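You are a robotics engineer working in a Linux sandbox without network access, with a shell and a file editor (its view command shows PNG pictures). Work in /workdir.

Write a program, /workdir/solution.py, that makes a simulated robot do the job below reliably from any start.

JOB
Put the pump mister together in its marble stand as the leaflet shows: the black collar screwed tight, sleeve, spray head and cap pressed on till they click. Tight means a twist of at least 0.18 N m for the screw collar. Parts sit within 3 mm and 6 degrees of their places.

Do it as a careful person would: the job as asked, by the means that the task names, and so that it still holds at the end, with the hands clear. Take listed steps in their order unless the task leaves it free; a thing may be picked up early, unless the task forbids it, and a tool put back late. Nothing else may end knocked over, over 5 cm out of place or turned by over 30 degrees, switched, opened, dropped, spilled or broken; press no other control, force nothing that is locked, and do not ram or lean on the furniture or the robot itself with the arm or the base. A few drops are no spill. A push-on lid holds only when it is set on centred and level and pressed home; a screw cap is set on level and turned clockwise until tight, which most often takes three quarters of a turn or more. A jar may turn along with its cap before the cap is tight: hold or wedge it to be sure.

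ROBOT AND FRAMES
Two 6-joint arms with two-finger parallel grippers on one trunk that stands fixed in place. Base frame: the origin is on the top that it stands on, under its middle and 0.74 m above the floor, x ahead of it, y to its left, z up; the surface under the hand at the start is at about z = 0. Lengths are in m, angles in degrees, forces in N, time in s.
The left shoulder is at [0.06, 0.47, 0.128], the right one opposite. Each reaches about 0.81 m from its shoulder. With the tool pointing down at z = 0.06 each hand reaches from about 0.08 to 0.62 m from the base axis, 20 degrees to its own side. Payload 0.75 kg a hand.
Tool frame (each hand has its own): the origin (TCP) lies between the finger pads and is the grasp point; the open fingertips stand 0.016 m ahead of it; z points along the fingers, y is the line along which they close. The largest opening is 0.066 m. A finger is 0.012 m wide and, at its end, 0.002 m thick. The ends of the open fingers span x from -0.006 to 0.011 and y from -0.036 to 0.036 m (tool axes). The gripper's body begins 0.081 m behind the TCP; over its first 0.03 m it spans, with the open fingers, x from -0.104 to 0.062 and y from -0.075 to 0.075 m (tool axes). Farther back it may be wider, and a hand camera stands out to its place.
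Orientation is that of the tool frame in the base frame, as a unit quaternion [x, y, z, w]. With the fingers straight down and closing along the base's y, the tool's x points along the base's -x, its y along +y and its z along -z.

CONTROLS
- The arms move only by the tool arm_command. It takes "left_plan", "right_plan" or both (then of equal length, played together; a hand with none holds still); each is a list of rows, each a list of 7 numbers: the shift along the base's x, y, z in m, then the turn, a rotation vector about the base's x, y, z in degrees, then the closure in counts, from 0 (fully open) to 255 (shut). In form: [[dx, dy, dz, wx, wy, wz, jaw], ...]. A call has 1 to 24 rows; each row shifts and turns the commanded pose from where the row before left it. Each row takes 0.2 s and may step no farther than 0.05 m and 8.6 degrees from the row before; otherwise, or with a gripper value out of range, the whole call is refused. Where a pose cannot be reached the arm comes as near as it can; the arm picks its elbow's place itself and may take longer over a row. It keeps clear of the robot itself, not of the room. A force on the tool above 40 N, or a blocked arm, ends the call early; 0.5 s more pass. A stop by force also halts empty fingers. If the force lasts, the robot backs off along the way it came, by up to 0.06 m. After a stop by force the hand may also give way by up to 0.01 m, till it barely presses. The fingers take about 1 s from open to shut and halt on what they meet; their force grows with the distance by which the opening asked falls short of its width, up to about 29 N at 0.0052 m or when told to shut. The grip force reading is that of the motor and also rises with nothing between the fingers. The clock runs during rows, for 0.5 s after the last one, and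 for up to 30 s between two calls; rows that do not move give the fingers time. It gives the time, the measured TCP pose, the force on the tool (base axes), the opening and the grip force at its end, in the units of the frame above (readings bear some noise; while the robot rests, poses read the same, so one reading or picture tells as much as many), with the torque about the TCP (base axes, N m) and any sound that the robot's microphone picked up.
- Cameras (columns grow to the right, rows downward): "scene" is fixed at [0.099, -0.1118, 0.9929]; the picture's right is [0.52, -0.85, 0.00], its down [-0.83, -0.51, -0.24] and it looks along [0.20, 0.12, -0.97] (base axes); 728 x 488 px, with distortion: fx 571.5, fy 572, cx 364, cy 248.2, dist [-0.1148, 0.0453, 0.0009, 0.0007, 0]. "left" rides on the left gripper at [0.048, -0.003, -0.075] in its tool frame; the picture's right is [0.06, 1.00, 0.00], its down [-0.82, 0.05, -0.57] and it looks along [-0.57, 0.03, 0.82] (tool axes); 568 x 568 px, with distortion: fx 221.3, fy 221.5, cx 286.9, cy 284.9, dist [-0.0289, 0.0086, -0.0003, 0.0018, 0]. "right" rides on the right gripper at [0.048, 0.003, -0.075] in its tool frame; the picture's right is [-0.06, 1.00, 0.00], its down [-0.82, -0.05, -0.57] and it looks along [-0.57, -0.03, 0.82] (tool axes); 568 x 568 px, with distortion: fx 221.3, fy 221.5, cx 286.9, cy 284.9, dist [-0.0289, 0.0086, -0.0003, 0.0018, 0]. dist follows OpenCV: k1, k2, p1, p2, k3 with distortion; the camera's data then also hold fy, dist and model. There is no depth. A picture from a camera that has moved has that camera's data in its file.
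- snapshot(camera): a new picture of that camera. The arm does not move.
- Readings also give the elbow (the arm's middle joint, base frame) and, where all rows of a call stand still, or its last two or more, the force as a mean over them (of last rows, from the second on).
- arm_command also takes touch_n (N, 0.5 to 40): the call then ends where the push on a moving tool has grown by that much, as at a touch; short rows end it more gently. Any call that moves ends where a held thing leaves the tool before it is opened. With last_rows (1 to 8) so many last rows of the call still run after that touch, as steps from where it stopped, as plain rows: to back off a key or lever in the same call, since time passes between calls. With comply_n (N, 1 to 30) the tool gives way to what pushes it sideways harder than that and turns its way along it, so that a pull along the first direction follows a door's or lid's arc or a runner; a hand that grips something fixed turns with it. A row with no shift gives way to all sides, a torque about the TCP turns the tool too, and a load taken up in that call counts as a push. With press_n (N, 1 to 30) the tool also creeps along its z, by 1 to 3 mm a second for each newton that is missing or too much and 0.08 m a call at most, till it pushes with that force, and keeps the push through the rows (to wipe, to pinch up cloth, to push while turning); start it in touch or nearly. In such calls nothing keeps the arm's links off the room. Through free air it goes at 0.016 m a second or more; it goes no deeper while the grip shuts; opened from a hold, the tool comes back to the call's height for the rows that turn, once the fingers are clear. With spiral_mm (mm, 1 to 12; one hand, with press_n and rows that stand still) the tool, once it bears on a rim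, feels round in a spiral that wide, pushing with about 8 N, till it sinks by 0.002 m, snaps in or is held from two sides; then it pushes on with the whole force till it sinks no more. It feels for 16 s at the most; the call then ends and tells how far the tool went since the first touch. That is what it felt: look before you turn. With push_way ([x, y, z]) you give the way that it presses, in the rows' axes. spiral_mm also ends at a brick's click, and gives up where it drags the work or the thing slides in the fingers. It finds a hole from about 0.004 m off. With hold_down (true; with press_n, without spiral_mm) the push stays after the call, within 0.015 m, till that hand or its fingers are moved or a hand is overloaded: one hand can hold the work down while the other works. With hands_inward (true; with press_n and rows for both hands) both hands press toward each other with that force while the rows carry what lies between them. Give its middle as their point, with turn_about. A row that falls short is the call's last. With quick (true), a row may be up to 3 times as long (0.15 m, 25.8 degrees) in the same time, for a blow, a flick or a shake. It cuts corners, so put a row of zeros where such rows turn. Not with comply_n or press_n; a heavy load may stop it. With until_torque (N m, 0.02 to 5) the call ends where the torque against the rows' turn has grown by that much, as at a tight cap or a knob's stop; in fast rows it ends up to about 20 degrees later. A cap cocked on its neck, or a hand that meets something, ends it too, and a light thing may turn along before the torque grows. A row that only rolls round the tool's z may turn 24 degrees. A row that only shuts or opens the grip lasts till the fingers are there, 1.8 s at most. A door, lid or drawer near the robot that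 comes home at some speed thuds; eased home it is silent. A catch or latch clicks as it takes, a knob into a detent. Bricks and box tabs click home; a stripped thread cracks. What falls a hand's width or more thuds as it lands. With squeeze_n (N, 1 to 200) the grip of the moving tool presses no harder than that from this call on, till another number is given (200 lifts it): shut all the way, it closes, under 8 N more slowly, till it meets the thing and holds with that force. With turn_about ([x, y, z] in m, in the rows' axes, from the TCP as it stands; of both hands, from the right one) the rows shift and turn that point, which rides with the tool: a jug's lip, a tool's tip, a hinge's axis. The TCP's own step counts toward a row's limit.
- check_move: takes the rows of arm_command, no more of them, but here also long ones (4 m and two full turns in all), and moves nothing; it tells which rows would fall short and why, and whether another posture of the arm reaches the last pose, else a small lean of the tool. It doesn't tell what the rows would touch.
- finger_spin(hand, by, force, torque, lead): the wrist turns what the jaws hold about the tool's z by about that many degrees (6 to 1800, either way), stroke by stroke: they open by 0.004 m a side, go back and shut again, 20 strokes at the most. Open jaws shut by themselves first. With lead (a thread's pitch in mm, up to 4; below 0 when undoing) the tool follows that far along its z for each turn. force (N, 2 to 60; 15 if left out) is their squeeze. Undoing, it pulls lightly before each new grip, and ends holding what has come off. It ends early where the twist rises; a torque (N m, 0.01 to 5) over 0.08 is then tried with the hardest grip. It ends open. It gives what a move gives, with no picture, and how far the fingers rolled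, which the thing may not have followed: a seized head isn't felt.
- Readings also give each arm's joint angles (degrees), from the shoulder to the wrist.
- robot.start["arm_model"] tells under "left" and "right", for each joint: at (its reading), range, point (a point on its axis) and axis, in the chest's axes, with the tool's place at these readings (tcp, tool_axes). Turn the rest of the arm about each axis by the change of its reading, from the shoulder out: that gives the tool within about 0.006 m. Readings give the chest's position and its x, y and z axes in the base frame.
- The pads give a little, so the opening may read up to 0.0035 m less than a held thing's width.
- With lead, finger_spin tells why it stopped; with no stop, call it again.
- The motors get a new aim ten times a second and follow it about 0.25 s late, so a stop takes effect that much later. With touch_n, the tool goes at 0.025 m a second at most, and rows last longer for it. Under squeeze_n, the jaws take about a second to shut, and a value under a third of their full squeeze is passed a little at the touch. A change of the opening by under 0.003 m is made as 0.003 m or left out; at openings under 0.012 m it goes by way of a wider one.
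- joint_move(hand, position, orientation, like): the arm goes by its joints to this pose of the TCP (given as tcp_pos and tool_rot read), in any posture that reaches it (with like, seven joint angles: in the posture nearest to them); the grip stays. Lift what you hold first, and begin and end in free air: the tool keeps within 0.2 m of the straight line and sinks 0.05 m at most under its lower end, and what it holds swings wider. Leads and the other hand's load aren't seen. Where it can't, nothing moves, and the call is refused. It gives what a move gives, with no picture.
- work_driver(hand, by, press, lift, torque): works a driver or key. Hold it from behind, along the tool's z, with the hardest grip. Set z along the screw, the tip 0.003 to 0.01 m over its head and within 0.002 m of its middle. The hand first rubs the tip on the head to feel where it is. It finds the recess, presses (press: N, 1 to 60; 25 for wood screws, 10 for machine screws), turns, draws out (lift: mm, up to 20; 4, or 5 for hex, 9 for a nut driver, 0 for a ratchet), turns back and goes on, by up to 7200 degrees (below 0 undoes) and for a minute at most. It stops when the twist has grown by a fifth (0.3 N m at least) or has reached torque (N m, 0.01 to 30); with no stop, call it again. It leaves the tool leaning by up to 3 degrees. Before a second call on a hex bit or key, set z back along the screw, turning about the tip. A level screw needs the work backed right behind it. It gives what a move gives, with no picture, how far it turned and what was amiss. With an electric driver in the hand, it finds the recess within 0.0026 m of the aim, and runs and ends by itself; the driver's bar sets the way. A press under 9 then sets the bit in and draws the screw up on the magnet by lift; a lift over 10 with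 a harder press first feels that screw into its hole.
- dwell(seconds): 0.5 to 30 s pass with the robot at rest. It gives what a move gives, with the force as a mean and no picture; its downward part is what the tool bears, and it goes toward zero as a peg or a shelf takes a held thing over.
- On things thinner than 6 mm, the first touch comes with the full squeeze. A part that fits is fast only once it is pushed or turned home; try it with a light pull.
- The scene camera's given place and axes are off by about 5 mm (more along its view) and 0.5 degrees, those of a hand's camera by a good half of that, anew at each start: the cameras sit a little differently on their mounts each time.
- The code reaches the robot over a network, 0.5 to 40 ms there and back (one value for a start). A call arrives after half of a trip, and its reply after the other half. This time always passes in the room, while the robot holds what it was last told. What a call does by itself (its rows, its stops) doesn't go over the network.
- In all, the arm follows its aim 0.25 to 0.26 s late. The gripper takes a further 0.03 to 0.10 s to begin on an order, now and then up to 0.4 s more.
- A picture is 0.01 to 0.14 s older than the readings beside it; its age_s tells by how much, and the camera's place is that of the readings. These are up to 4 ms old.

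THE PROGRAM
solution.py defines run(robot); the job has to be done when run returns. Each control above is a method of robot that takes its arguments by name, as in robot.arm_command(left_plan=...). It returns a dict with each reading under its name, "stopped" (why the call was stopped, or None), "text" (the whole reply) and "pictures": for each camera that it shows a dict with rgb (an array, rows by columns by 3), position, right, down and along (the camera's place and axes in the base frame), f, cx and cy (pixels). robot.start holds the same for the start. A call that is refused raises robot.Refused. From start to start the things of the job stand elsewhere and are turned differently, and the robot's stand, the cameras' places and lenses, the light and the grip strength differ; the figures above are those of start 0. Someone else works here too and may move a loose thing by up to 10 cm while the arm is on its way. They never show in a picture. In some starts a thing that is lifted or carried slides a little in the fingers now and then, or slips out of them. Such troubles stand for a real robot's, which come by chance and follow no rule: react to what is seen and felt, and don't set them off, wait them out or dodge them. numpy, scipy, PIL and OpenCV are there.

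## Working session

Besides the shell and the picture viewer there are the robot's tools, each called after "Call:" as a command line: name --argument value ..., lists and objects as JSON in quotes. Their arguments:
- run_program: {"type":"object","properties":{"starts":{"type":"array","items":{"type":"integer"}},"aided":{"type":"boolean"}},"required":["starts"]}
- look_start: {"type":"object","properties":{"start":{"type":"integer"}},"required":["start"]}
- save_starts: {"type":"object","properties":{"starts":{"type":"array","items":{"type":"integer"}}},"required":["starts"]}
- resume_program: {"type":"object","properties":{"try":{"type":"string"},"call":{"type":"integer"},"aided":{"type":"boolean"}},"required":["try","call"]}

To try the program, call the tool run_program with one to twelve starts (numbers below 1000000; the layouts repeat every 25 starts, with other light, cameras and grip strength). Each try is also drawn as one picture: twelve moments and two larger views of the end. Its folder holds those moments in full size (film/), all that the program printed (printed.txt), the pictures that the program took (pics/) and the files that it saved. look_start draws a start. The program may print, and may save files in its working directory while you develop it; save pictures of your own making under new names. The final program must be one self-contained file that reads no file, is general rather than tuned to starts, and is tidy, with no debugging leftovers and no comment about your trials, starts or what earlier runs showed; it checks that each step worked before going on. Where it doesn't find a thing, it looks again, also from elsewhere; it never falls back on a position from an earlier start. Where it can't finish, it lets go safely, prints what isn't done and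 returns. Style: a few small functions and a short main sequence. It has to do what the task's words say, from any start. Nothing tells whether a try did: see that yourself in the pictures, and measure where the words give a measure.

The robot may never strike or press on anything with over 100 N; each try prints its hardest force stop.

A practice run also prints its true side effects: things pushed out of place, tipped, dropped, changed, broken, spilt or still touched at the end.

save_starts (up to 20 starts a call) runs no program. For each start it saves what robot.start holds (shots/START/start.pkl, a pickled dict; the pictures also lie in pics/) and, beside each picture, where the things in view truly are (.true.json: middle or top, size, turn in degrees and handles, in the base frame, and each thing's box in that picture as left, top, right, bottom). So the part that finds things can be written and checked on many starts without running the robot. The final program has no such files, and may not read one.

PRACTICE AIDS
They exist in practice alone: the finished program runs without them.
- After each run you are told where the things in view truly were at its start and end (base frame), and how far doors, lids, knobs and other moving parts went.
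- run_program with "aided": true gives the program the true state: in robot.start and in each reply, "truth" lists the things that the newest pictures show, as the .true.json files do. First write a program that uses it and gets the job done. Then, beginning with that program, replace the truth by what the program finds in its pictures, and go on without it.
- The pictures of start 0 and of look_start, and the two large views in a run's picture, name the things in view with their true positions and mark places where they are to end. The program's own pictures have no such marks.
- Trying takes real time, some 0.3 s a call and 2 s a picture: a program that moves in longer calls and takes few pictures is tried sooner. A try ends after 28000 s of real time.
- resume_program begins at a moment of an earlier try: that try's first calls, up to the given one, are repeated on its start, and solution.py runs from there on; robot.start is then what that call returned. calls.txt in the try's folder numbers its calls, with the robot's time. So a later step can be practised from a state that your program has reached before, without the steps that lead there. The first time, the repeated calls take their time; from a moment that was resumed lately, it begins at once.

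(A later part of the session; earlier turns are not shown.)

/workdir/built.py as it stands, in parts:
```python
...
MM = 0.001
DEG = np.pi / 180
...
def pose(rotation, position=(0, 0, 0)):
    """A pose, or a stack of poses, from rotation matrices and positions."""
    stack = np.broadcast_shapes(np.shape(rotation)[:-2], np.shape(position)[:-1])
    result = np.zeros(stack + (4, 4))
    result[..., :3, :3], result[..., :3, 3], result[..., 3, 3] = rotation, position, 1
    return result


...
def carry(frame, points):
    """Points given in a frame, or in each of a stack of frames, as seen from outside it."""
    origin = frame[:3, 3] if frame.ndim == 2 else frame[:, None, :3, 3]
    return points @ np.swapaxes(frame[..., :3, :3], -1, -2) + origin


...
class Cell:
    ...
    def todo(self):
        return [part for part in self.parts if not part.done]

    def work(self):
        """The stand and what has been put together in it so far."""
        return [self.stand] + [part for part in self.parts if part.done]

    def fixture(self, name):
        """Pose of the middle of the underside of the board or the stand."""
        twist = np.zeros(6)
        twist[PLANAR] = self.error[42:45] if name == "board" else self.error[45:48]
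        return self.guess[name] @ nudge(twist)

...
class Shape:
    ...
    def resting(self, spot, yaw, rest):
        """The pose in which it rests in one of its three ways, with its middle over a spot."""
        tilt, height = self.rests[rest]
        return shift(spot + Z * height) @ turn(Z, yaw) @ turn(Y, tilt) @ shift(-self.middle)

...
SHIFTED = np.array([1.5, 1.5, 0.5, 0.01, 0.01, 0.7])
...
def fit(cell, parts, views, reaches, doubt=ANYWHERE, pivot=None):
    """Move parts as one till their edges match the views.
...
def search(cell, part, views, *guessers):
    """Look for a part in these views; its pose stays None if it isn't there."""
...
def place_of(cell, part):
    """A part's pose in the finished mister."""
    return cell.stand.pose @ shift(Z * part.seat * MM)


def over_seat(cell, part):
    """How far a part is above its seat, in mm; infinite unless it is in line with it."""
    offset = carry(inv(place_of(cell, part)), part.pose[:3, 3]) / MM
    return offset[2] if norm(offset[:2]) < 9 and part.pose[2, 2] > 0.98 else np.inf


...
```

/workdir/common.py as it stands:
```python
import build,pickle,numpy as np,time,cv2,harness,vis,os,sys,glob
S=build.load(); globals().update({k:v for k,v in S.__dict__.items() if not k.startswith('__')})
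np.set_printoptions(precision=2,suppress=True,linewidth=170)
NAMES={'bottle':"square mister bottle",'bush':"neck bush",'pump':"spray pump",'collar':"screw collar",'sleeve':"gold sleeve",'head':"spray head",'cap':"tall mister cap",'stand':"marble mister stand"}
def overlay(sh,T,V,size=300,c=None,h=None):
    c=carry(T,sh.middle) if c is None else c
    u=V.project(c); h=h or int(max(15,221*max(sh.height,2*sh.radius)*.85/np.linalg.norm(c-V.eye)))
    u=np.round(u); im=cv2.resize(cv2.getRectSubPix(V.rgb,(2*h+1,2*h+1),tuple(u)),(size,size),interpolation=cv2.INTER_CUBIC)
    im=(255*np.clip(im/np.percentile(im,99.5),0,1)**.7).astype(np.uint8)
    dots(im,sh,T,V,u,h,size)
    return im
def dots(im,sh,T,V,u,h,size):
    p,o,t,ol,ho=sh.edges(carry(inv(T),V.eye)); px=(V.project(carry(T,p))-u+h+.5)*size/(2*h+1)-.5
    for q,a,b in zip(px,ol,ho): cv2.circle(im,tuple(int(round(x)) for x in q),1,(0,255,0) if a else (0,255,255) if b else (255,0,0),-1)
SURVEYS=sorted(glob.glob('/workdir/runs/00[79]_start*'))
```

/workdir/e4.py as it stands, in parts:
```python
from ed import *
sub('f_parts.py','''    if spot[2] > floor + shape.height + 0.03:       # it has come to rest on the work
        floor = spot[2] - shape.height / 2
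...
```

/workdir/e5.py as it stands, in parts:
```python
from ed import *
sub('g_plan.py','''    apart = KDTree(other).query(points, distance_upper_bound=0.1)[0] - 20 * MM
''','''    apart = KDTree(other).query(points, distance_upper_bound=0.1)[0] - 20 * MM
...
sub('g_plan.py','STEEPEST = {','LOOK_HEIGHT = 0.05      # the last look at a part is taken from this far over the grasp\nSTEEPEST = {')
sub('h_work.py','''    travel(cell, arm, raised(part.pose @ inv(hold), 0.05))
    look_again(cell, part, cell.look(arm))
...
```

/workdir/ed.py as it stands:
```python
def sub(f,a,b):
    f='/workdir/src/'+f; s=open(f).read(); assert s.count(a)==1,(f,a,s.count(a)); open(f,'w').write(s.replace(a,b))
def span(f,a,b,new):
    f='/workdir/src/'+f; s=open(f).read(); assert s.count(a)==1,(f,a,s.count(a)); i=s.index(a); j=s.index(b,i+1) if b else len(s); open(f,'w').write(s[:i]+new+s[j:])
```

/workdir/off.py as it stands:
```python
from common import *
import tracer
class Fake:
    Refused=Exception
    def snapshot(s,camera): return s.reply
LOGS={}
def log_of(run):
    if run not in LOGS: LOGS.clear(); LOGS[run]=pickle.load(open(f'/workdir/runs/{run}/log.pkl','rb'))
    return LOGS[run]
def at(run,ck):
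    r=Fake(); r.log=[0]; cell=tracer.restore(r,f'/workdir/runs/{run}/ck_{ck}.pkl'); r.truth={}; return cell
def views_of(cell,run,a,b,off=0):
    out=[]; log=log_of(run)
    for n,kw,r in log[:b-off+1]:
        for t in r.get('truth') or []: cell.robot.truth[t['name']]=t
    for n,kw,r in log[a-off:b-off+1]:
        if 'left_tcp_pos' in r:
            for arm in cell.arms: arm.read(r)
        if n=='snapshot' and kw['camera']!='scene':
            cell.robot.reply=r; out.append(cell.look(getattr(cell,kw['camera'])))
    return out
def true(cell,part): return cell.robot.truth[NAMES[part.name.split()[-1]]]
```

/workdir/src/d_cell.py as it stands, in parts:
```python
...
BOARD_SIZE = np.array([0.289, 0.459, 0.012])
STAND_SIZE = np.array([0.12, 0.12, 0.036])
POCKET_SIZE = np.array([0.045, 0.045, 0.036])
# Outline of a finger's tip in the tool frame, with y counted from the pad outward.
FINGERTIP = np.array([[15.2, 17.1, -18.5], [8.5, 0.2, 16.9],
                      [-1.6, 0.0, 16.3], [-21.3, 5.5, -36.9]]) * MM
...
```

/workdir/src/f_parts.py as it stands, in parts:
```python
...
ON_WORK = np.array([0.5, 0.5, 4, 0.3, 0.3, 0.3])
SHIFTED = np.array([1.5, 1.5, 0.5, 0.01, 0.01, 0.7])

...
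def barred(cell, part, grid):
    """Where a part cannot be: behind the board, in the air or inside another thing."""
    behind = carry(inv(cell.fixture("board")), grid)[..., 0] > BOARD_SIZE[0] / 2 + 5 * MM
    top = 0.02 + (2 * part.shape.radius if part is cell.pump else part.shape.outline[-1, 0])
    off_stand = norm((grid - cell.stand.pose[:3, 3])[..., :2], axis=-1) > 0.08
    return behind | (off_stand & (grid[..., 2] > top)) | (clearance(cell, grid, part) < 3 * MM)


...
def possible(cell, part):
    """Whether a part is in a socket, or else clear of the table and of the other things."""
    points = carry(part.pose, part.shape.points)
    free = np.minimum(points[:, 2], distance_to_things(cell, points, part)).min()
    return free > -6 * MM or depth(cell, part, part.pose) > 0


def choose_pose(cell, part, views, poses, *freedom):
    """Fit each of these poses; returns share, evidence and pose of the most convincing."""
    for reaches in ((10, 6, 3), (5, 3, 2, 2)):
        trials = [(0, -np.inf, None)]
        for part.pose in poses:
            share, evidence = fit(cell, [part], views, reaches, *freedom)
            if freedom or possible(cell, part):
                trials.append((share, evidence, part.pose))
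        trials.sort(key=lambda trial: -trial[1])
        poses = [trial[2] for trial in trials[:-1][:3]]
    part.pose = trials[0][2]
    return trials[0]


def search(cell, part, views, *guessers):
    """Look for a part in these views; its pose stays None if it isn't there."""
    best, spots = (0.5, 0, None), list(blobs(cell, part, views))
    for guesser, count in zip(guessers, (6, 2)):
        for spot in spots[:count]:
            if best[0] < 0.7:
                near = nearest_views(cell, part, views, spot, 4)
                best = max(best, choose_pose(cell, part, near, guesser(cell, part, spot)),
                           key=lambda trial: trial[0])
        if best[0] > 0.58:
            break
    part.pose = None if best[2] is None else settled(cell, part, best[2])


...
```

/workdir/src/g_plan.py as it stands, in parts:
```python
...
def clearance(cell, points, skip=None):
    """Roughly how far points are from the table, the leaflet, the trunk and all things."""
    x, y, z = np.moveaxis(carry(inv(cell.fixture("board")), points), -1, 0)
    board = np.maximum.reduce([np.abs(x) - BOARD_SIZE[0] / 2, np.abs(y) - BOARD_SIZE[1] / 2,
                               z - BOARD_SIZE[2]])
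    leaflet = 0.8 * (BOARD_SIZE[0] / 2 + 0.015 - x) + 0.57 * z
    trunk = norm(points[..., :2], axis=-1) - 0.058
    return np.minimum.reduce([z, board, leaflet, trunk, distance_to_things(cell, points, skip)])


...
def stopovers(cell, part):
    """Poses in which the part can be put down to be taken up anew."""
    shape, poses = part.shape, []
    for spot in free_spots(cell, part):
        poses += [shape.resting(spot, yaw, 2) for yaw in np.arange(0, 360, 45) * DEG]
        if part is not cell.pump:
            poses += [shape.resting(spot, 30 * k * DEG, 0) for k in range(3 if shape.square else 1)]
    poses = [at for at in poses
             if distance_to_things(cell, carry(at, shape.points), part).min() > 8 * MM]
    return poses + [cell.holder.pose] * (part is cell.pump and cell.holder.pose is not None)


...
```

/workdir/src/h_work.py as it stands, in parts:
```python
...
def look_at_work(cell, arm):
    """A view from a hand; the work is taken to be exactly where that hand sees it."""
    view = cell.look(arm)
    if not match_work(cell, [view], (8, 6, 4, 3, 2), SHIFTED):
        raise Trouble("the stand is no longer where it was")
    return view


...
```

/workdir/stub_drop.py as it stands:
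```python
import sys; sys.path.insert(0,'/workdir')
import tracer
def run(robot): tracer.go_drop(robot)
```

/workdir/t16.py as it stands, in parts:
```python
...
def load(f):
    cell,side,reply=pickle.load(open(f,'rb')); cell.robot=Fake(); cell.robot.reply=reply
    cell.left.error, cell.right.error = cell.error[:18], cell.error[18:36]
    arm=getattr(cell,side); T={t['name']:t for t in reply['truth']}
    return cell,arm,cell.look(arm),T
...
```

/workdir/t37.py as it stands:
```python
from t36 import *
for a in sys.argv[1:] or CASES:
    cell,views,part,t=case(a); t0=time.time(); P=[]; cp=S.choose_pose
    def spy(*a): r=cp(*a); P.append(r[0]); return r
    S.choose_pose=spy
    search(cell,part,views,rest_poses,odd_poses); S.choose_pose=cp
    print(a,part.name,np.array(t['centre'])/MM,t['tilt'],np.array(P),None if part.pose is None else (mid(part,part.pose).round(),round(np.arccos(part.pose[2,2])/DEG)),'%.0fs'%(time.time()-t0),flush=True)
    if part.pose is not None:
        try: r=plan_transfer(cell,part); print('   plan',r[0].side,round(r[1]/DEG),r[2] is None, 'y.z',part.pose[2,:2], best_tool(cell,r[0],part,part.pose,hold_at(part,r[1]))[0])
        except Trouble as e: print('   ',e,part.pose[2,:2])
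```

View /workdir/tmp.png

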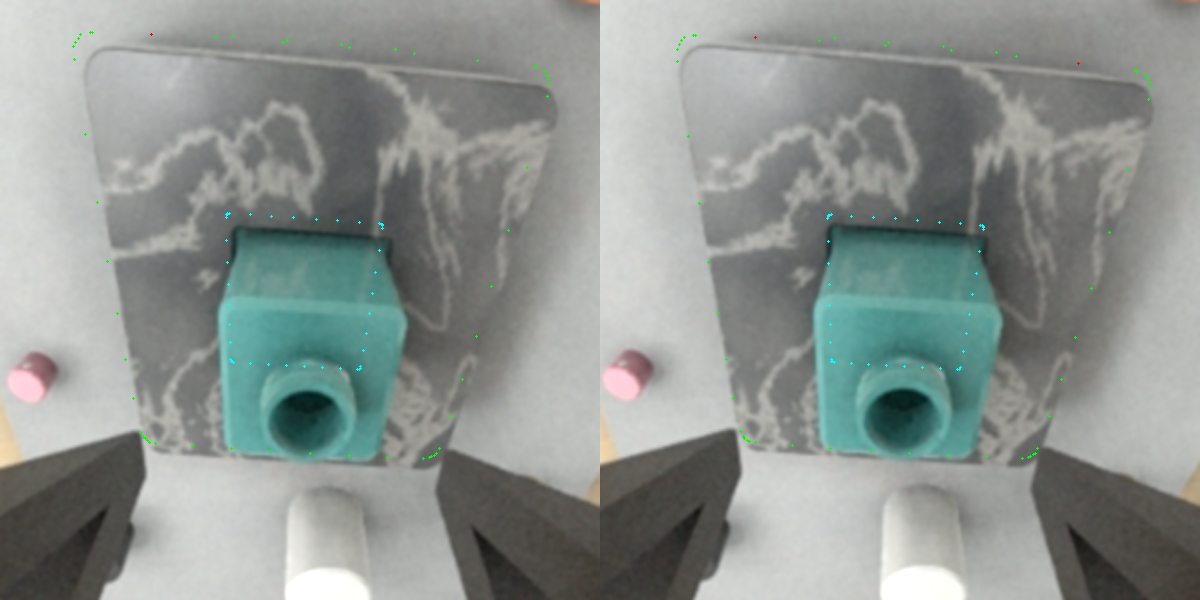

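```bash
cd /workdir; cat > t52.py <<'E'
from off import *
import re
from multiprocessing import Pool
V=[((8,6,4,3,2),SHIFTED),((8,8,6,4,3,2),SHIFTED*[2,2,1,1,1,1]),((10,8,6,4,3,2,2),SHIFTED*[2,2,2,1,1,1.5]),((8,8,6,6,4,3,2),SHIFTED)]
def job(run):
    out=[]; cks=sorted(int(re.search(r'ck_(\d+)',f).group(1)) for f in glob.glob(f'runs/{run}/ck_*.pkl'))
    for l in open(f'runs/{run}/dev.txt'):
        m=re.match(r'(\d+) (seen .* True|measured|TROUBLE the stand)',l)
        if not m: continue
        n=int(m.group(1)); log=log_of(run)
        if log[n][0]!='snapshot' or log[n][1]['camera']=='scene' or log[n-2][0]=='snapshot': continue
        if m.group(2)=='measured':
            cell,side=pickle.load(open(f'runs/{run}/ms_{n}.pkl','rb')); cell.robot=Fake(); cell.robot.truth={}; cell.left.error, cell.right.error = cell.error[:18], cell.error[18:36]
            v=views_of(cell,run,n-1,n)[-1]; p=getattr(cell,side).load
            if over_seat(cell,p)>200: continue
        else:
            cell=at(run,max(c for c in cks if c<n)); v=views_of(cell,run,n-1,n)[-1]; p=cell.todo()[0]; p.pose=place_of(cell,p)
        o=[]
        for reaches,doubt in V:
            cell.stand.pose=cell.fixture('stand')
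            for part in cell.work()[1:]: part.pose=place_of(cell,part)
            s=fit(cell,cell.work(),[v],reaches,doubt)[0]; o.append((s,*(cell.stand.pose-cell.fixture('stand'))[:3,3]/MM))
        out.append((run,n,m.group(2)[0]=='m',p.name,np.array(o)))
    return out
runs=[d[5:] for d in sorted(glob.glob('runs/03[368]*'))]
with Pool(2) as P: R=sum(P.map(job,runs),[])
for pre in (True,False):
    A=np.array([r[4] for r in R if r[2]==pre]); print('before' if pre else 'after',len(A))
    for k in range(len(V)): print('  ',k,'share',np.percentile(A[:,k,0],(0,2,10,50)),'shift',np.percentile(norm(A[:,k,1:3],axis=1),(50,90,100)),'vs0',np.percentile(norm(A[:,k,1:3]-A[:,0,1:3],axis=1),(50,90,98,100)))
    for r in R:
        if r[2]==pre and norm(r[4][1:,1:3]-r[4][0,1:3],axis=1).max()>.8: print(r[0],r[1],r[3],r[4][:,:3].ravel())
E
OMP_NUM_THREADS=1 python3 t52.py
```

```text
before 173
   0 share [0.42 0.51 0.55 0.62] shift [0.74 1.38 2.4 ] vs0 [0. 0. 0. 0.]
   1 share [0.44 0.51 0.54 0.62] shift [0.76 1.41 2.46] vs0 [0.02 0.06 0.13 0.3 ]
   2 share [0.44 0.51 0.56 0.62] shift [0.73 1.37 2.4 ] vs0 [0.07 0.23 0.33 0.83]
   3 share [0.42 0.51 0.55 0.62] shift [0.74 1.38 2.4 ] vs0 [0.   0.01 0.03 0.11]
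033_start23 86 bottle [ 0.64  0.4  -0.67  0.68  0.67 -0.65  0.75  0.85  0.03  0.66  0.51 -0.69]
after 168
   0 share [0.31 0.49 0.55 0.63] shift [0.79 1.47 2.9 ] vs0 [0. 0. 0. 0.]
   1 share [0.36 0.5  0.55 0.63] shift [0.84 1.56 4.13] vs0 [0.02 0.16 0.76 2.68]
   2 share [0.38 0.5  0.57 0.63] shift [0.75 1.48 4.11] vs0 [0.1  0.43 1.2  2.63]
   3 share [0.31 0.49 0.55 0.63] shift [0.79 1.47 2.9 ] vs0 [0.   0.02 0.08 1.68]
033_start3 173 pump [ 0.49  0.63 -0.51  0.48  0.79 -0.63  0.56  1.86 -1.34  0.48  0.65 -0.51]
033_start44 337 sleeve [ 0.53 -0.59 -0.32  0.52 -2.07 -0.56  0.52 -2.07 -0.57  0.53 -0.59 -0.32]
036_start48 320 sleeve [ 0.57  1.03 -0.43  0.51 -0.66 -0.6   0.45 -0.38 -0.66  0.51 -0.65 -0.61]
038_start106 68 bottle [ 0.31  1.75 -0.83  0.72  2.26 -3.46  0.71  2.33 -3.39  0.31  1.74 -0.85]
```

```bash
cd /workdir; python3 - <<'E'
from ed import *
sub('f_parts.py',"SHIFTED = np.array([1.5, 1.5,","SHIFTED = np.array([3, 3,")
sub('h_work.py',"(8, 6, 4, 3, 2), SHIFTED","(8, 8, 6, 4, 3, 2), SHIFTED")
span('f_parts.py','def choose_pose(','def search(','''def choose_pose(cell, part, views, poses, *freedom):
    """Fit each of these poses; returns share, evidence and pose of the most convincing."""
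    for reaches in ((10, 6, 3), (5, 3, 2, 2)):
        fits = [(0, -np.inf, None)]
        for part.pose in poses:
            share, evidence = fit(cell, [part], views, reaches, *freedom)
            if freedom or possible(cell, part):
                fits.append((share, evidence, part.pose))
        fits.sort(key=lambda each: -each[1])
        poses = [each[2] for each in fits[:-1][:3]]
    part.pose = fits[0][2]
    return fits[0]


''')
sub('f_parts.py',"key=lambda trial: trial[0]","key=lambda each: each[0]")
E
python3 -c "import tracer"; cp stub_drop.py solution.py; cat summ2.py
```

```text
import sys,glob,re
for d in sorted(glob.glob(f'/workdir/runs/{sys.argv[1]}*'),key=lambda d:int(d.split('start')[1])):
    L=open(d+'/dev.txt').read().split('\n'); print('---',d.split('/')[-1],[l for l in L if l.startswith(('Not done','calls'))]); seen={}
    for i,l in enumerate(L):
        if 'found, tour' in l and 'tour 1 ' not in l: l='    '+l.split()[0]+' '+L[i+1].strip()
        elif not re.search('practice drop|TROUBLE|Letting|Traceback|Error',l) or 'slipped out' in l: continue
        k=re.sub(r'^\s*\d+ ','',l).split('| last')[0]; seen[k]=seen.get(k,0)+1
        if seen[k]<3: print(l[:125].replace('HEARD (practice drop)','DROP'))
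```

Call:
run_program --starts '[68,75,77,80,81,85,87,88,90,92]' --aided true

```text
start 68: the program ran to its end; ended at 739 s after 465 calls; force stops 0; side effects: none; picture: runs/039_start68/film.png
truly, at the start (base frame, m): square mister bottle middle [0.243, 0.059, 0.056], turned -118.0 degrees; neck bush middle [0.373, 0.124, 0.02], turned 111.0 degrees; spray pump middle [0.425, 0.065, 0.07], turned 90.0 degrees; screw collar middle [0.261, -0.26, 0.027], turned 168.0 degrees; gold sleeve middle [0.36, 0.039, 0.03], turned -106.0 degrees; spray head middle [0.225, -0.078, 0.02], turned 124.0 degrees; tall mister cap middle [0.43, -0.158, 0.041], turned 81.0 degrees; marble mister stand middle [0.34, -0.06, 0.03], turned -90.0 degrees; mister work board middle [0.35, -0.06, 0.049], turned -90.0 degrees; mister leaflet middle [0.61, -0.06, 0.133], turned -90.0 degrees
truly, at the end (base frame, m): square mister bottle middle [0.34, -0.06, 0.069], turned -90.0 degrees; gold sleeve middle [0.34, -0.06, 0.115], turned -137.0 degrees; spray head middle [0.341, -0.06, 0.142], turned 114.0 degrees; tall mister cap middle [0.34, -0.06, 0.13], turned 110.0 degrees; black sock tray middle [0.285, -0.525, 0.018], turned -90.0 degrees; marble mister stand middle [0.34, -0.06, 0.03], turned -90.0 degrees; mister work board middle [0.35, -0.06, 0.049], turned -90.0 degrees

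start 75: the program ran to its end; ended at 949 s after 596 calls; force stops 0; side effects: none; picture: runs/039_start75/film.png
truly, at the start (base frame, m): square mister bottle middle [0.207, 0.105, 0.056], turned -157.0 degrees; neck bush middle [0.46, 0.159, 0.02], turned 52.0 degrees; spray pump middle [0.425, 0.065, 0.07], turned 90.0 degrees; screw collar middle [0.215, -0.268, 0.027], turned 134.0 degrees; gold sleeve middle [0.439, -0.011, 0.03], turned -76.0 degrees; spray head middle [0.223, -0.028, 0.02], turned 119.0 degrees; tall mister cap middle [0.342, -0.179, 0.041], turned 119.0 degrees; marble mister stand middle [0.34, -0.06, 0.03], turned -90.0 degrees; mister work board middle [0.35, -0.06, 0.049], turned -90.0 degrees; mister leaflet middle [0.609, -0.074, 0.133], turned -90.0 degrees; black sock tray middle [0.285, -0.525, 0.018], turned -90.0 degrees
truly, at the end (base frame, m): square mister bottle middle [0.34, -0.06, 0.069], turned 0.0 degrees; gold sleeve middle [0.34, -0.06, 0.115], turned 109.0 degrees; spray head middle [0.341, -0.06, 0.142], turned 96.0 degrees; tall mister cap middle [0.34, -0.06, 0.13], turned 133.0 degrees; black sock tray middle [0.285, -0.525, 0.018], turned -90.0 degrees; marble mister stand middle [0.34, -0.06, 0.03], turned -90.0 degrees; mister work board middle [0.35, -0.06, 0.049], turned -90.0 degrees

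start 77: the program ran to its end; ended at 1165 s after 715 calls; force stops 0; side effects: none; picture: runs/039_start77/film.png
truly, at the start (base frame, m): square mister bottle middle [0.368, 0.206, 0.044], turned 168.0 degrees; neck bush middle [0.342, 0.065, 0.02], turned -1.0 degrees; spray pump middle [0.425, 0.065, 0.07], turned 90.0 degrees; screw collar middle [0.224, -0.262, 0.027], turned 151.0 degrees; gold sleeve middle [0.451, -0.125, 0.03], turned -112.0 degrees; spray head middle [0.296, -0.16, 0.02], turned 134.0 degrees; tall mister cap middle [0.403, 0.117, 0.041], turned -60.0 degrees; marble mister stand middle [0.34, -0.06, 0.03], turned -90.0 degrees; mister work board middle [0.35, -0.06, 0.049], turned -90.0 degrees; mister leaflet middle [0.61, -0.06, 0.133], turned -90.0 degrees
truly, at the end (base frame, m): square mister bottle middle [0.34, -0.06, 0.069], turned 90.0 degrees; gold sleeve middle [0.34, -0.06, 0.115], turned -111.0 degrees; tall mister cap middle [0.34, -0.06, 0.13], turned 128.0 degrees; black sock tray middle [0.285, -0.525, 0.018], turned -90.0 degrees; marble mister stand middle [0.34, -0.06, 0.03], turned -90.0 degrees; mister work board middle [0.35, -0.06, 0.049], turned -90.0 degrees

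start 80: the program ran to its end; ended at 693 s after 425 calls; force stops 0; side effects: none; picture: runs/039_start80/film.png
truly, at the start (base frame, m): square mister bottle middle [0.21, 0.079, 0.056], turned -145.0 degrees; neck bush middle [0.415, 0.145, 0.02], turned -156.0 degrees; spray pump middle [0.425, 0.065, 0.07], turned 90.0 degrees; screw collar middle [0.433, -0.341, 0.015], turned 27.0 degrees; gold sleeve middle [0.457, -0.094, 0.03], turned 138.0 degrees; spray head middle [0.291, -0.321, 0.008], turned -127.0 degrees; tall mister cap middle [0.323, -0.172, 0.041], turned -153.0 degrees; marble mister stand middle [0.34, -0.06, 0.03], turned -90.0 degrees; mister work board middle [0.35, -0.06, 0.049], turned -90.0 degrees; mister leaflet middle [0.61, -0.06, 0.133], turned -90.0 degrees; black sock tray middle [0.285, -0.525, 0.018], turned -90.0 degrees
truly, at the end (base frame, m): square mister bottle middle [0.34, -0.059, 0.069], turned 90.0 degrees; neck bush middle [0.34, -0.06, 0.111], turned -180.0 degrees; spray pump middle [0.34, -0.059, 0.091], turned 75.0 degrees; gold sleeve middle [0.34, -0.059, 0.115], turned 151.0 degrees; spray head middle [0.34, -0.059, 0.142], turned -106.0 degrees; tall mister cap middle [0.34, -0.059, 0.13], turned -135.0 degrees; black sock tray middle [0.285, -0.525, 0.018], turned -90.0 degrees; marble mister stand middle [0.34, -0.06, 0.03], turned -90.0 degrees; mister work board middle [0.35, -0.06, 0.049], turned -90.0 degrees

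start 81: the program ran to its end; ended at 974 s after 596 calls; force stops 0; side effects: none; picture: runs/039_start81/film.png
truly, at the start (base frame, m): square mister bottle middle [0.333, 0.198, 0.044], turned 73.0 degrees; neck bush middle [0.407, 0.027, 0.02], turned -164.0 degrees; spray pump middle [0.425, 0.065, 0.07], turned 90.0 degrees; screw collar middle [0.24, -0.2, 0.027], turned -155.0 degrees; gold sleeve middle [0.456, -0.166, 0.03], turned 84.0 degrees; spray head middle [0.229, -0.105, 0.02], turned 173.0 degrees; tall mister cap middle [0.36, -0.181, 0.041], turned 36.0 degrees; marble mister stand middle [0.34, -0.06, 0.03], turned -90.0 degrees; mister work board middle [0.35, -0.06, 0.049], turned -90.0 degrees; mister leaflet middle [0.616, -0.066, 0.133], turned -90.0 degrees; black sock tray middle [0.285, -0.525, 0.018], turned -90.0 degrees
truly, at the end (base frame, m): square mister bottle middle [0.341, -0.06, 0.069], turned -180.0 degrees; spray pump middle [0.425, 0.065, 0.07], turned 90.0 degrees; screw collar middle [0.24, -0.2, 0.027], turned -155.0 degrees; gold sleeve middle [0.456, -0.166, 0.03], turned 84.0 degrees; spray head middle [0.229, -0.105, 0.02], turned 173.0 degrees; tall mister cap middle [0.36, -0.181, 0.041], turned 36.0 degrees; black sock tray middle [0.285, -0.525, 0.018], turned -90.0 degrees; marble mister stand middle [0.34, -0.06, 0.03], turned -90.0 degrees; mister work board middle [0.35, -0.06, 0.049], turned -90.0 degrees

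start 85: the program ran to its end; ended at 1319 s after 789 calls; force stops 0; side effects: none; picture: runs/039_start85/film.png
truly, at the start (base frame, m): square mister bottle middle [0.223, -0.18, 0.056], turned 68.0 degrees; neck bush middle [0.359, 0.165, 0.02], turned 107.0 degrees; spray pump middle [0.425, 0.065, 0.07], turned 90.0 degrees; screw collar middle [0.42, -0.322, 0.015], turned -131.0 degrees; gold sleeve middle [0.341, -0.183, 0.03], turned -146.0 degrees; spray head middle [0.212, -0.089, 0.02], turned -179.0 degrees; tall mister cap middle [0.452, -0.133, 0.041], turned 166.0 degrees; marble mister stand middle [0.34, -0.06, 0.03], turned -90.0 degrees; mister work board middle [0.35, -0.06, 0.049], turned -90.0 degrees; mister leaflet middle [0.615, -0.079, 0.133], turned -90.0 degrees; black sock tray middle [0.285, -0.525, 0.018], turned -90.0 degrees
truly, at the end (base frame, m): square mister bottle middle [0.34, -0.059, 0.069], turned 90.0 degrees; gold sleeve middle [0.34, -0.059, 0.115], turned -141.0 degrees; spray head middle [0.341, -0.059, 0.142], turned -106.0 degrees; tall mister cap middle [0.34, -0.059, 0.13], turned -178.0 degrees; black sock tray middle [0.285, -0.525, 0.018], turned -90.0 degrees; marble mister stand middle [0.34, -0.06, 0.03], turned -90.0 degrees; mister work board middle [0.35, -0.06, 0.049], turned -90.0 degrees

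start 87: the program ran to its end; ended at 1034 s after 644 calls; force stops 0; side effects: none; picture: runs/039_start87/film.png
truly, at the start (base frame, m): square mister bottle middle [0.38, 0.237, 0.022], turned -121.0 degrees; neck bush middle [0.431, 0.114, 0.02], turned 164.0 degrees; spray pump middle [0.425, 0.065, 0.07], turned 90.0 degrees; screw collar middle [0.242, -0.163, 0.027], turned 161.0 degrees; gold sleeve middle [0.439, -0.08, 0.03], turned 113.0 degrees; spray head middle [0.433, -0.308, 0.008], turned 170.0 degrees; tall mister cap middle [0.316, -0.204, 0.041], turned 31.0 degrees; marble mister stand middle [0.34, -0.06, 0.03], turned -90.0 degrees; mister work board middle [0.35, -0.06, 0.049], turned -90.0 degrees; mister leaflet middle [0.61, -0.06, 0.133], turned -90.0 degrees
truly, at the end (base frame, m): square mister bottle middle [0.338, -0.06, 0.069], turned 1.0 degrees; neck bush middle [0.555, 0.244, 0.008], turned -46.0 degrees; spray pump middle [0.423, 0.066, 0.07], turned 90.0 degrees; screw collar middle [0.241, -0.163, 0.027], turned 162.0 degrees; gold sleeve middle [0.437, -0.079, 0.03], turned 113.0 degrees; spray head middle [0.433, -0.308, 0.008], turned 170.0 degrees; tall mister cap middle [0.315, -0.204, 0.041], turned 32.0 degrees; black sock tray middle [0.285, -0.525, 0.018], turned -90.0 degrees; marble mister stand middle [0.338, -0.06, 0.03], turned -90.0 degrees; mister work board middle [0.348, -0.06, 0.049], turned -90.0 degrees

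start 88: the program ran to its end; ended at 622 s after 389 calls; force stops 0; side effects: none; picture: runs/039_start88/film.png
truly, at the start (base frame, m): square mister bottle middle [0.234, -0.033, 0.056], turned 118.0 degrees; neck bush middle [0.373, 0.075, 0.02], turned 93.0 degrees; spray pump middle [0.425, 0.065, 0.07], turned 90.0 degrees; screw collar middle [0.251, -0.169, 0.027], turned 167.0 degrees; gold sleeve middle [0.383, -0.24, 0.03], turned 110.0 degrees; spray head middle [0.206, -0.26, 0.02], turned 16.0 degrees; tall mister cap middle [0.388, 0.157, 0.041], turned -52.0 degrees; marble mister stand middle [0.34, -0.06, 0.03], turned -90.0 degrees; mister work board middle [0.35, -0.06, 0.049], turned -90.0 degrees; mister leaflet middle [0.61, -0.06, 0.133], turned -90.0 degrees
truly, at the end (base frame, m): square mister bottle middle [0.341, -0.06, 0.069], turned 180.0 degrees; gold sleeve middle [0.341, -0.06, 0.115], turned 132.0 degrees; tall mister cap middle [0.341, -0.06, 0.13], turned -73.0 degrees; black sock tray middle [0.285, -0.525, 0.018], turned -90.0 degrees; marble mister stand middle [0.34, -0.06, 0.03], turned -90.0 degrees; mister work board middle [0.35, -0.06, 0.049], turned -90.0 degrees

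start 90: the program ran to its end; ended at 1282 s after 769 calls; force stops 0; side effects: none; picture: runs/039_start90/film.png
truly, at the start (base frame, m): square mister bottle middle [0.277, 0.157, 0.056], turned -157.0 degrees; neck bush middle [0.464, 0.117, 0.02], turned -84.0 degrees; spray pump middle [0.425, 0.065, 0.07], turned 90.0 degrees; screw collar middle [0.244, -0.211, 0.027], turned -17.0 degrees; gold sleeve middle [0.464, -0.064, 0.03], turned 7.0 degrees; spray head middle [0.21, -0.122, 0.02], turned -65.0 degrees; tall mister cap middle [0.317, -0.165, 0.041], turned -6.0 degrees; marble mister stand middle [0.34, -0.06, 0.03], turned -90.0 degrees; mister work board middle [0.35, -0.06, 0.049], turned -90.0 degrees; mister leaflet middle [0.61, -0.06, 0.133], turned -90.0 degrees; black sock tray middle [0.285, -0.525, 0.018], turned -90.0 degrees
truly, at the end (base frame, m): square mister bottle middle [0.34, -0.061, 0.069], turned -90.0 degrees; spray pump middle [0.341, -0.061, 0.091], turned 108.0 degrees; screw collar middle [0.34, -0.061, 0.114], turned -30.0 degrees; gold sleeve middle [0.34, -0.061, 0.115], turned 55.0 degrees; tall mister cap middle [0.34, -0.061, 0.13], turned 9.0 degrees; black sock tray middle [0.285, -0.525, 0.018], turned -90.0 degrees; marble mister stand middle [0.34, -0.06, 0.03], turned -90.0 degrees; mister work board middle [0.35, -0.06, 0.049], turned -90.0 degrees

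start 92: the program ran to its end; ended at 997 s after 574 calls; force stops 0; side effects: none; picture: runs/039_start92/film.png
truly, at the start (base frame, m): square mister bottle middle [0.328, 0.195, 0.044], turned -175.0 degrees; neck bush middle [0.392, 0.159, 0.02], turned 21.0 degrees; spray pump middle [0.425, 0.065, 0.07], turned 90.0 degrees; screw collar middle [0.234, -0.092, 0.027], turned -90.0 degrees; gold sleeve middle [0.342, -0.218, 0.03], turned -104.0 degrees; spray head middle [0.278, -0.35, 0.008], turned -77.0 degrees; tall mister cap middle [0.459, -0.273, 0.041], turned -179.0 degrees; marble mister stand middle [0.34, -0.06, 0.03], turned -90.0 degrees; mister work board middle [0.35, -0.06, 0.049], turned -90.0 degrees; mister leaflet middle [0.611, -0.061, 0.133], turned -90.0 degrees; black sock tray middle [0.285, -0.525, 0.018], turned -90.0 degrees
truly, at the end (base frame, m): square mister bottle middle [0.34, -0.059, 0.069], turned 0.0 degrees; gold sleeve middle [0.34, -0.059, 0.115], turned -90.0 degrees; spray head middle [0.341, -0.059, 0.142], turned -50.0 degrees; tall mister cap middle [0.34, -0.059, 0.13], turned -149.0 degrees; black sock tray middle [0.285, -0.525, 0.018], turned -90.0 degrees; marble mister stand middle [0.34, -0.059, 0.03], turned -90.0 degrees; mister work board middle [0.35, -0.06, 0.049], turned -90.0 degrees
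```

```bash
cd /workdir; cp old/solution_037.py solution.py; cp -r src old/src_039; python3 summ2.py 039
```

```text
--- 039_start68 ['Not done: nothing', 'calls 466 real 985']
312 DROP cap from [ 434.88 -156.67  106.47]
    365 cap [ 436. -157.   40.] 0 | T [434, -155, 41] foot 12 tilt 0
369 TROUBLE the cap is no longer where it was | last fit 0.04 choose 0.86
    420 cap [ 432. -214.   40.] 0 | T [431, -212, 41] foot 12 tilt 0
--- 039_start75 ['Not done: nothing', 'calls 597 real 1175']
49 DROP bottle from [208.66 102.27 126.46]
    102 bottle [209. 104.  50.] 0 | T [210, 104, 56] foot 12 tilt 0
237 DROP collar from [ 213.89 -267.28   78.32]
    290 collar [ 216. -265.   27.] 0 | T [217, -265, 27] foot 12 tilt 0
404 TROUBLE the spray head is no longer where it was | last fit 0.00 choose 0.95
    455 spray head [ 232. -107.   20.] 0 | T [233, -106, 20] foot 12 tilt 0
503 DROP cap from [ 338.5  -180.14   89.84]
    556 cap [ 339. -179.   40.] 0 | T [341, -179, 41] foot 12 tilt 0
--- 039_start77 ['Not done: nothing', 'calls 716 real 1372']
116 DROP pump from [428.21  64.49 185.08]
    167 pump [426.  65.  91.] 0 | T [425, 65, 70] foot 18 tilt 0
350 DROP spray head from [ 299.55 -153.72  126.24]
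    403 spray head [ 258. -180.   19.] 90 | T [257, -179, 19] foot 9 tilt 90
435 TROUBLE the spray head is the other way up | last fit 0.88 choose 0.55
    486 spray head [ 378. -262.   20.] 180 | T [377, -262, 20] foot 12 tilt 180
583 DROP cap from [401.09  94.44 222.67]
    634 cap [369. 134.  32.] 90 | T [368, 134, 32] foot 9 tilt 90
--- 039_start80 ['Not done: nothing', 'calls 426 real 907']
48 DROP bottle from [339.49 -61.39 113.57]
53 TROUBLE the bottle has swung round in the hand | last fit 0.13 choose 0.54
    121 bottle [ 373. -334.   25.] 90 | T [376, -326, 23] foot 0 tilt 89
--- 039_start81 ['Not done: neck bush, pump, collar, sleeve, spray head, cap', 'calls 597 real 1117']
48 DROP bottle from [333.68 197.02  88.47]
    102 bottle [332. 204.  38.] 0 | T [334, 204, 44] foot 0 tilt 0
133 TROUBLE the stand is no longer where it was | last fit 0.24 choose 0.63
    185 neck bush [405.  27.  22.] 0 | T [407, 27, 20] foot 12 tilt 0
198 DROP neck bush from [407.43  30.96 134.3 ]
    251 neck bush [375.  44.  18.] 180 | T [377, 45, 20] foot 12 tilt 180
251 TROUBLE neither hand can take up the neck bush where it is | last fit 0.57 choose 0.63
    300 neck bush [376.  44.  18.] 180 | T [377, 45, 20] foot 12 tilt 180
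300 TROUBLE neither hand can take up the neck bush where it is | last fit 0.55 choose 0.61
    349 neck bush [375.  45.  19.] 168 | T [377, 45, 20] foot 12 tilt 180
    398 neck bush [375.  45.  19.] 168 | T [377, 45, 20] foot 12 tilt 180
--- 039_start85 ['Not done: nothing', 'calls 790 real 1584']
149 DROP collar from [ 424.03 -232.88  222.9 ]
    200 collar [ 445. -336.   15.] 180 | T [441, -334, 15] foot 0 tilt 180
327 DROP sleeve from [ 352.93 -178.59  116.31]
    380 sleeve [ 353. -180.   29.] 0 | T [349, -179, 30] foot 12 tilt 0
428 TROUBLE the spray head is no longer where it was | last fit 0.05 choose 0.69
    479 spray head [ 269. -148.   20.] 0 | T [265, -147, 20] foot 12 tilt 0
492 DROP spray head from [ 272.52 -142.24  154.82]
    545 spray head [ 280. -154.   19.] 90 | T [276, -154, 19] foot 9 tilt 90
603 TROUBLE the spray head is the other way up | last fit 0.94 choose 0.65
    654 spray head [239.  17.  20.] 180 | T [234, 18, 20] foot 12 tilt 180
--- 039_start87 ['Not done: neck bush, pump, collar, sleeve, spray head, cap', 'calls 645 real 1159']
48 DROP bottle from [410.16 123.79 206.  ]
    100 bottle [452. 129.  34.] 90 | T [456, 129, 34] foot 12 tilt 90
117 TROUBLE the fingers did not get down to the bottle | last fit 0.75 choose 0.86
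    168 bottle [452. 128.  34.] 90 | T [456, 128, 34] foot 12 tilt 90
247 TROUBLE the neck bush is not to be seen | last fit 0.70 choose 0.70
    299 neck bush None None | T [555, 244, 8] foot 0 tilt 180
299 TROUBLE the neck bush is not to be seen | last fit 0.72 choose 0.24
    348 neck bush None None | T [555, 244, 8] foot 0 tilt 180
--- 039_start88 ['Not done: nothing', 'calls 390 real 825']
258 DROP spray head from [ 219.56 -241.58  130.19]
    311 spray head [ 219. -240.   20.] 0 | T [217, -242, 20] foot 12 tilt 0
--- 039_start90 ['Not done: nothing', 'calls 770 real 1567']
49 DROP bottle from [287.61 139.95 129.34]
    102 bottle [309.  84.  34.] 90 | T [310, 77, 34] foot 12 tilt 90
150 DROP neck bush from [444.33  81.43 185.09]
    201 neck bush [505.  92.  10.] 0 | T [504, 89, 10] foot 0 tilt 9
255 TROUBLE the neck bush does not go into its place | last fit 0.56 choose 0.79
    318 neck bush [236.  39.  22.] 0 | T [236, 38, 20] foot 12 tilt 0
359 DROP pump from [427.06  65.86 185.2 ]
    410 pump [426.  67.  91.] 0 | T [425, 65, 70] foot 18 tilt 0
476 DROP collar from [ 246.82 -209.21   78.43]
    529 collar [ 246. -207.   27.] 0 | T [243, -208, 27] foot 12 tilt 0
599 DROP sleeve from [409.25 -54.24 232.32]
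    650 sleeve [507. -14.  27.] 57 | T [504, -17, 27] foot -1 tilt 57
--- 039_start92 ['Not done: nothing', 'calls 575 real 1254']
50 DROP bottle from [364.76  22.33 206.64]
    101 bottle [356.  35.  52.] 52 | T [358, 31, 55] foot 11 tilt 53
178 DROP pump from [392.94   6.51 227.54]
    229 pump [378.  83.  21.] 84 | T [382, 64, 19] foot 3 tilt 84
296 DROP collar from [263.86 -77.56 221.51]
    347 collar [263. -77.  27.] 0 | T [265, -77, 27] foot 12 tilt 0
479 TROUBLE the spray head is not seen on its seat | last fit 0.72 choose 0.72
    528 cap [ 456. -274.   40.] 0 | T [459, -273, 41] foot 12 tilt 0
```

```bash
cd /workdir; python3 - <<'E'
from ed import *
sub('d_cell.py','''POCKET_SIZE = np.array([0.045, 0.045, 0.036])
''','''POCKET_SIZE = np.array([0.045, 0.045, 0.036])
LEAFLET_SPAN = 0.26     # the leaflet stands behind the board, no farther than this to either side
''')
sub('f_parts.py','''    """Where a part cannot be: behind the board, in the air or inside another thing."""
    behind = carry(inv(cell.fixture("board")), grid)[..., 0] > BOARD_SIZE[0] / 2 + 5 * MM
''','''    """Where a part cannot be: on the leaflet, in the air or inside another thing."""
    x, y, _ = np.moveaxis(carry(inv(cell.fixture("board")), grid), -1, 0)
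    leaflet = (x > BOARD_SIZE[0] / 2 + 5 * MM) & (np.abs(y) < LEAFLET_SPAN)
''')
sub('f_parts.py',"return behind | (off_stand","return leaflet | (off_stand")
sub('g_plan.py','''    leaflet = 0.8 * (BOARD_SIZE[0] / 2 + 0.015 - x) + 0.57 * z
''','''    leaflet = np.maximum(0.8 * (BOARD_SIZE[0] / 2 + 0.015 - x) + 0.57 * z, np.abs(y) - LEAFLET_SPAN)
''')
sub('g_plan.py','''            poses += [shape.resting(spot, 30 * k * DEG, 0) for k in range(3 if shape.square else 1)]
''','''            poses += [shape.resting(spot, 30 * k * DEG, 0) for k in range(3 if shape.square else 1)]
            poses += [shape.resting(spot, 0, 1)] * int(part.pose[2, 2] < -0.7)
''')
E
python3 -c "import tracer"; python3 t37.py 039_start81:251 039_start87:299 039_start87:348
cat > t53.py <<'E'
from off import *
for run,n in (('038_start106',68),('039_start81',133),('036_start29',70)):
    log=log_of(run)
    for i in range(n-5,n+2):
        name,kw,r=log[i]; q=r.get('left_joint angles')
        print(i,name,r['clock'],len(kw.get('left_plan',[])),q,r.get('left_tcp_pos'),r.get('left_ft_force'),[ (p['position'],p.get('age_s')) for p in (r.get('pictures') or {}).values()])
E
python3 t53.py
```

```text
039_start81:251 neck bush [377.  45.  20.] 180 [0.63] (array([375.,  44.,  20.]), 180) 3s
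    neither hand can take up the neck bush where it is [-0.  0.]
039_start87:299 neck bush [555. 244.   8.] 180 [0.68 0.41 0.26] (array([557., 246.,   5.]), 52) 5s
   plan left -75 False y.z [-0.79  0.  ] 1.918175998085545
039_start87:348 neck bush [555. 244.   8.] 180 [0.73] (array([557., 242.,   5.]), 52) 3s
   plan left 30 True y.z [-0.79  0.  ] 0.9343242281367625
63 arm_command 107.9 2 [60.2, 49.1, 0.0, 41.6, 8.0, 78.1, -30.6] [0.3368, -0.0679, 0.0821] [4.0, -7.9, 3.9] []
64 arm_command 108.9 2 [60.2, 48.9, 0.0, 41.9, 8.0, 77.8, -30.6] [0.3369, -0.0679, 0.082] [7.2, -11.0, 8.7] []
65 arm_command 110.1 6 [60.2, 48.9, 0.0, 42.0, 7.9, 77.8, -30.6] [0.3369, -0.0678, 0.0822] [-1.2, 0.9, 1.0] []
66 arm_command 111.5 3 [60.2, 48.8, 0.0, 41.7, 7.9, 78.5, -30.6] [0.3364, -0.0667, 0.0839] [-7.0, 12.5, -2.7] []
67 arm_command 115.7 18 [60.1, 54.9, 0.0, 16.7, 8.0, 97.6, -28.8] [0.3355, -0.065, 0.1525] [0.7, -1.7, 2.5] []Traceback (most recent call last):
  File "/workdir/t53.py", line 6, in <module>
    print(i,name,r['clock'],len(kw.get('left_plan',[])),q,r.get('left_tcp_pos'),r.get('left_ft_force'),[ (p['position'],p.get('age_s')) for p in (r.get('pictures') or {}).values()])
                 ~^^^^^^^^^
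KeyError: 'clock'
```

```bash
cd /workdir; ls; cmp solution.py old/solution_037.py && echo same; diff -r old/src_037 src | head -150; wc -l src/*.py
```

```text
__pycache__
build.py
built.py
colours.pkl
common.py
dev.py
dump.py
e1.py
e2.py
e3.py
e4.py
e5.py
ed.py
efit.py
exp.py
exp2.py
harness.py
kin.py
last.py
mkms.py
mont.py
ms
ms2
off.py
old
pics
poses.pkl
runs
shots
solution.py
src
start0
stub.py
stub_drop.py
summ.py
summ2.py
t1.py
t10.py
t11.py
t12.py
t13.py
t14.py
t15.py
t16.py
t17.py
t18.py
t19.py
t2.py
t20.py
t21.py
t22.py
t23.py
t24.py
t25.py
t26.py
t27.py
t28.py
t29.py
t3.py
t30.py
t31.py
t32.py
t33.py
t34.py
t35.py
t36.py
t37.py
t38.py
t39.py
t4.py
t40.py
t41.py
t42.py
t43.py
t44.py
t45.py
t46.py
t47.py
t48.py
t49.py
t5.py
t50.py
t51.py
t52.py
t53.py
t6.py
t7.py
t8.py
t9.py
tab.py
tmp.png
trace.py
tracer.py
traces.pkl
v
vis.py
same
diff -r old/src_037/d_cell.py src/d_cell.py
7a8
> LEAFLET_SPAN = 0.26     # the leaflet stands behind the board, no farther than this to either side
diff -r old/src_037/f_parts.py src/f_parts.py
106c106
< SHIFTED = np.array([1.5, 1.5, 0.5, 0.01, 0.01, 0.7])
---
> SHIFTED = np.array([3, 3, 0.5, 0.01, 0.01, 0.7])
175,176c175,177
<     """Where a part cannot be: behind the board, in the air or inside another thing."""
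<     behind = carry(inv(cell.fixture("board")), grid)[..., 0] > BOARD_SIZE[0] / 2 + 5 * MM
---
>     """Where a part cannot be: on the leaflet, in the air or inside another thing."""
>     x, y, _ = np.moveaxis(carry(inv(cell.fixture("board")), grid), -1, 0)
>     leaflet = (x > BOARD_SIZE[0] / 2 + 5 * MM) & (np.abs(y) < LEAFLET_SPAN)
179c180
<     return behind | (off_stand & (grid[..., 2] > top)) | (clearance(cell, grid, part) < 3 * MM)
---
>     return leaflet | (off_stand & (grid[..., 2] > top)) | (clearance(cell, grid, part) < 3 * MM)
252c253
<         trials = [(0, -np.inf, None)]
---
>         fits = [(0, -np.inf, None)]
256,260c257,261
<                 trials.append((share, evidence, part.pose))
<         trials.sort(key=lambda trial: -trial[1])
<         poses = [trial[2] for trial in trials[:-1][:3]]
<     part.pose = trials[0][2]
<     return trials[0]
---
>                 fits.append((share, evidence, part.pose))
>         fits.sort(key=lambda each: -each[1])
>         poses = [each[2] for each in fits[:-1][:3]]
>     part.pose = fits[0][2]
>     return fits[0]
271c272
<                            key=lambda trial: trial[0])
---
>                            key=lambda each: each[0])
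diff -r old/src_037/g_plan.py src/g_plan.py
20c20
<     leaflet = 0.8 * (BOARD_SIZE[0] / 2 + 0.015 - x) + 0.57 * z
---
>     leaflet = np.maximum(0.8 * (BOARD_SIZE[0] / 2 + 0.015 - x) + 0.57 * z, np.abs(y) - LEAFLET_SPAN)
196a197
>             poses += [shape.resting(spot, 0, 1)] * int(part.pose[2, 2] < -0.7)
diff -r old/src_037/h_work.py src/h_work.py
149c149
<     if not match_work(cell, [view], (8, 6, 4, 3, 2), SHIFTED):
---
>     if not match_work(cell, [view], (8, 8, 6, 4, 3, 2), SHIFTED):
   87 src/a_base.py
  196 src/b_arm.py
  108 src/c_view.py
  253 src/d_cell.py
   69 src/e_shape.py
  381 src/f_parts.py
  222 src/g_plan.py
  270 src/h_work.py
 1586 total
```

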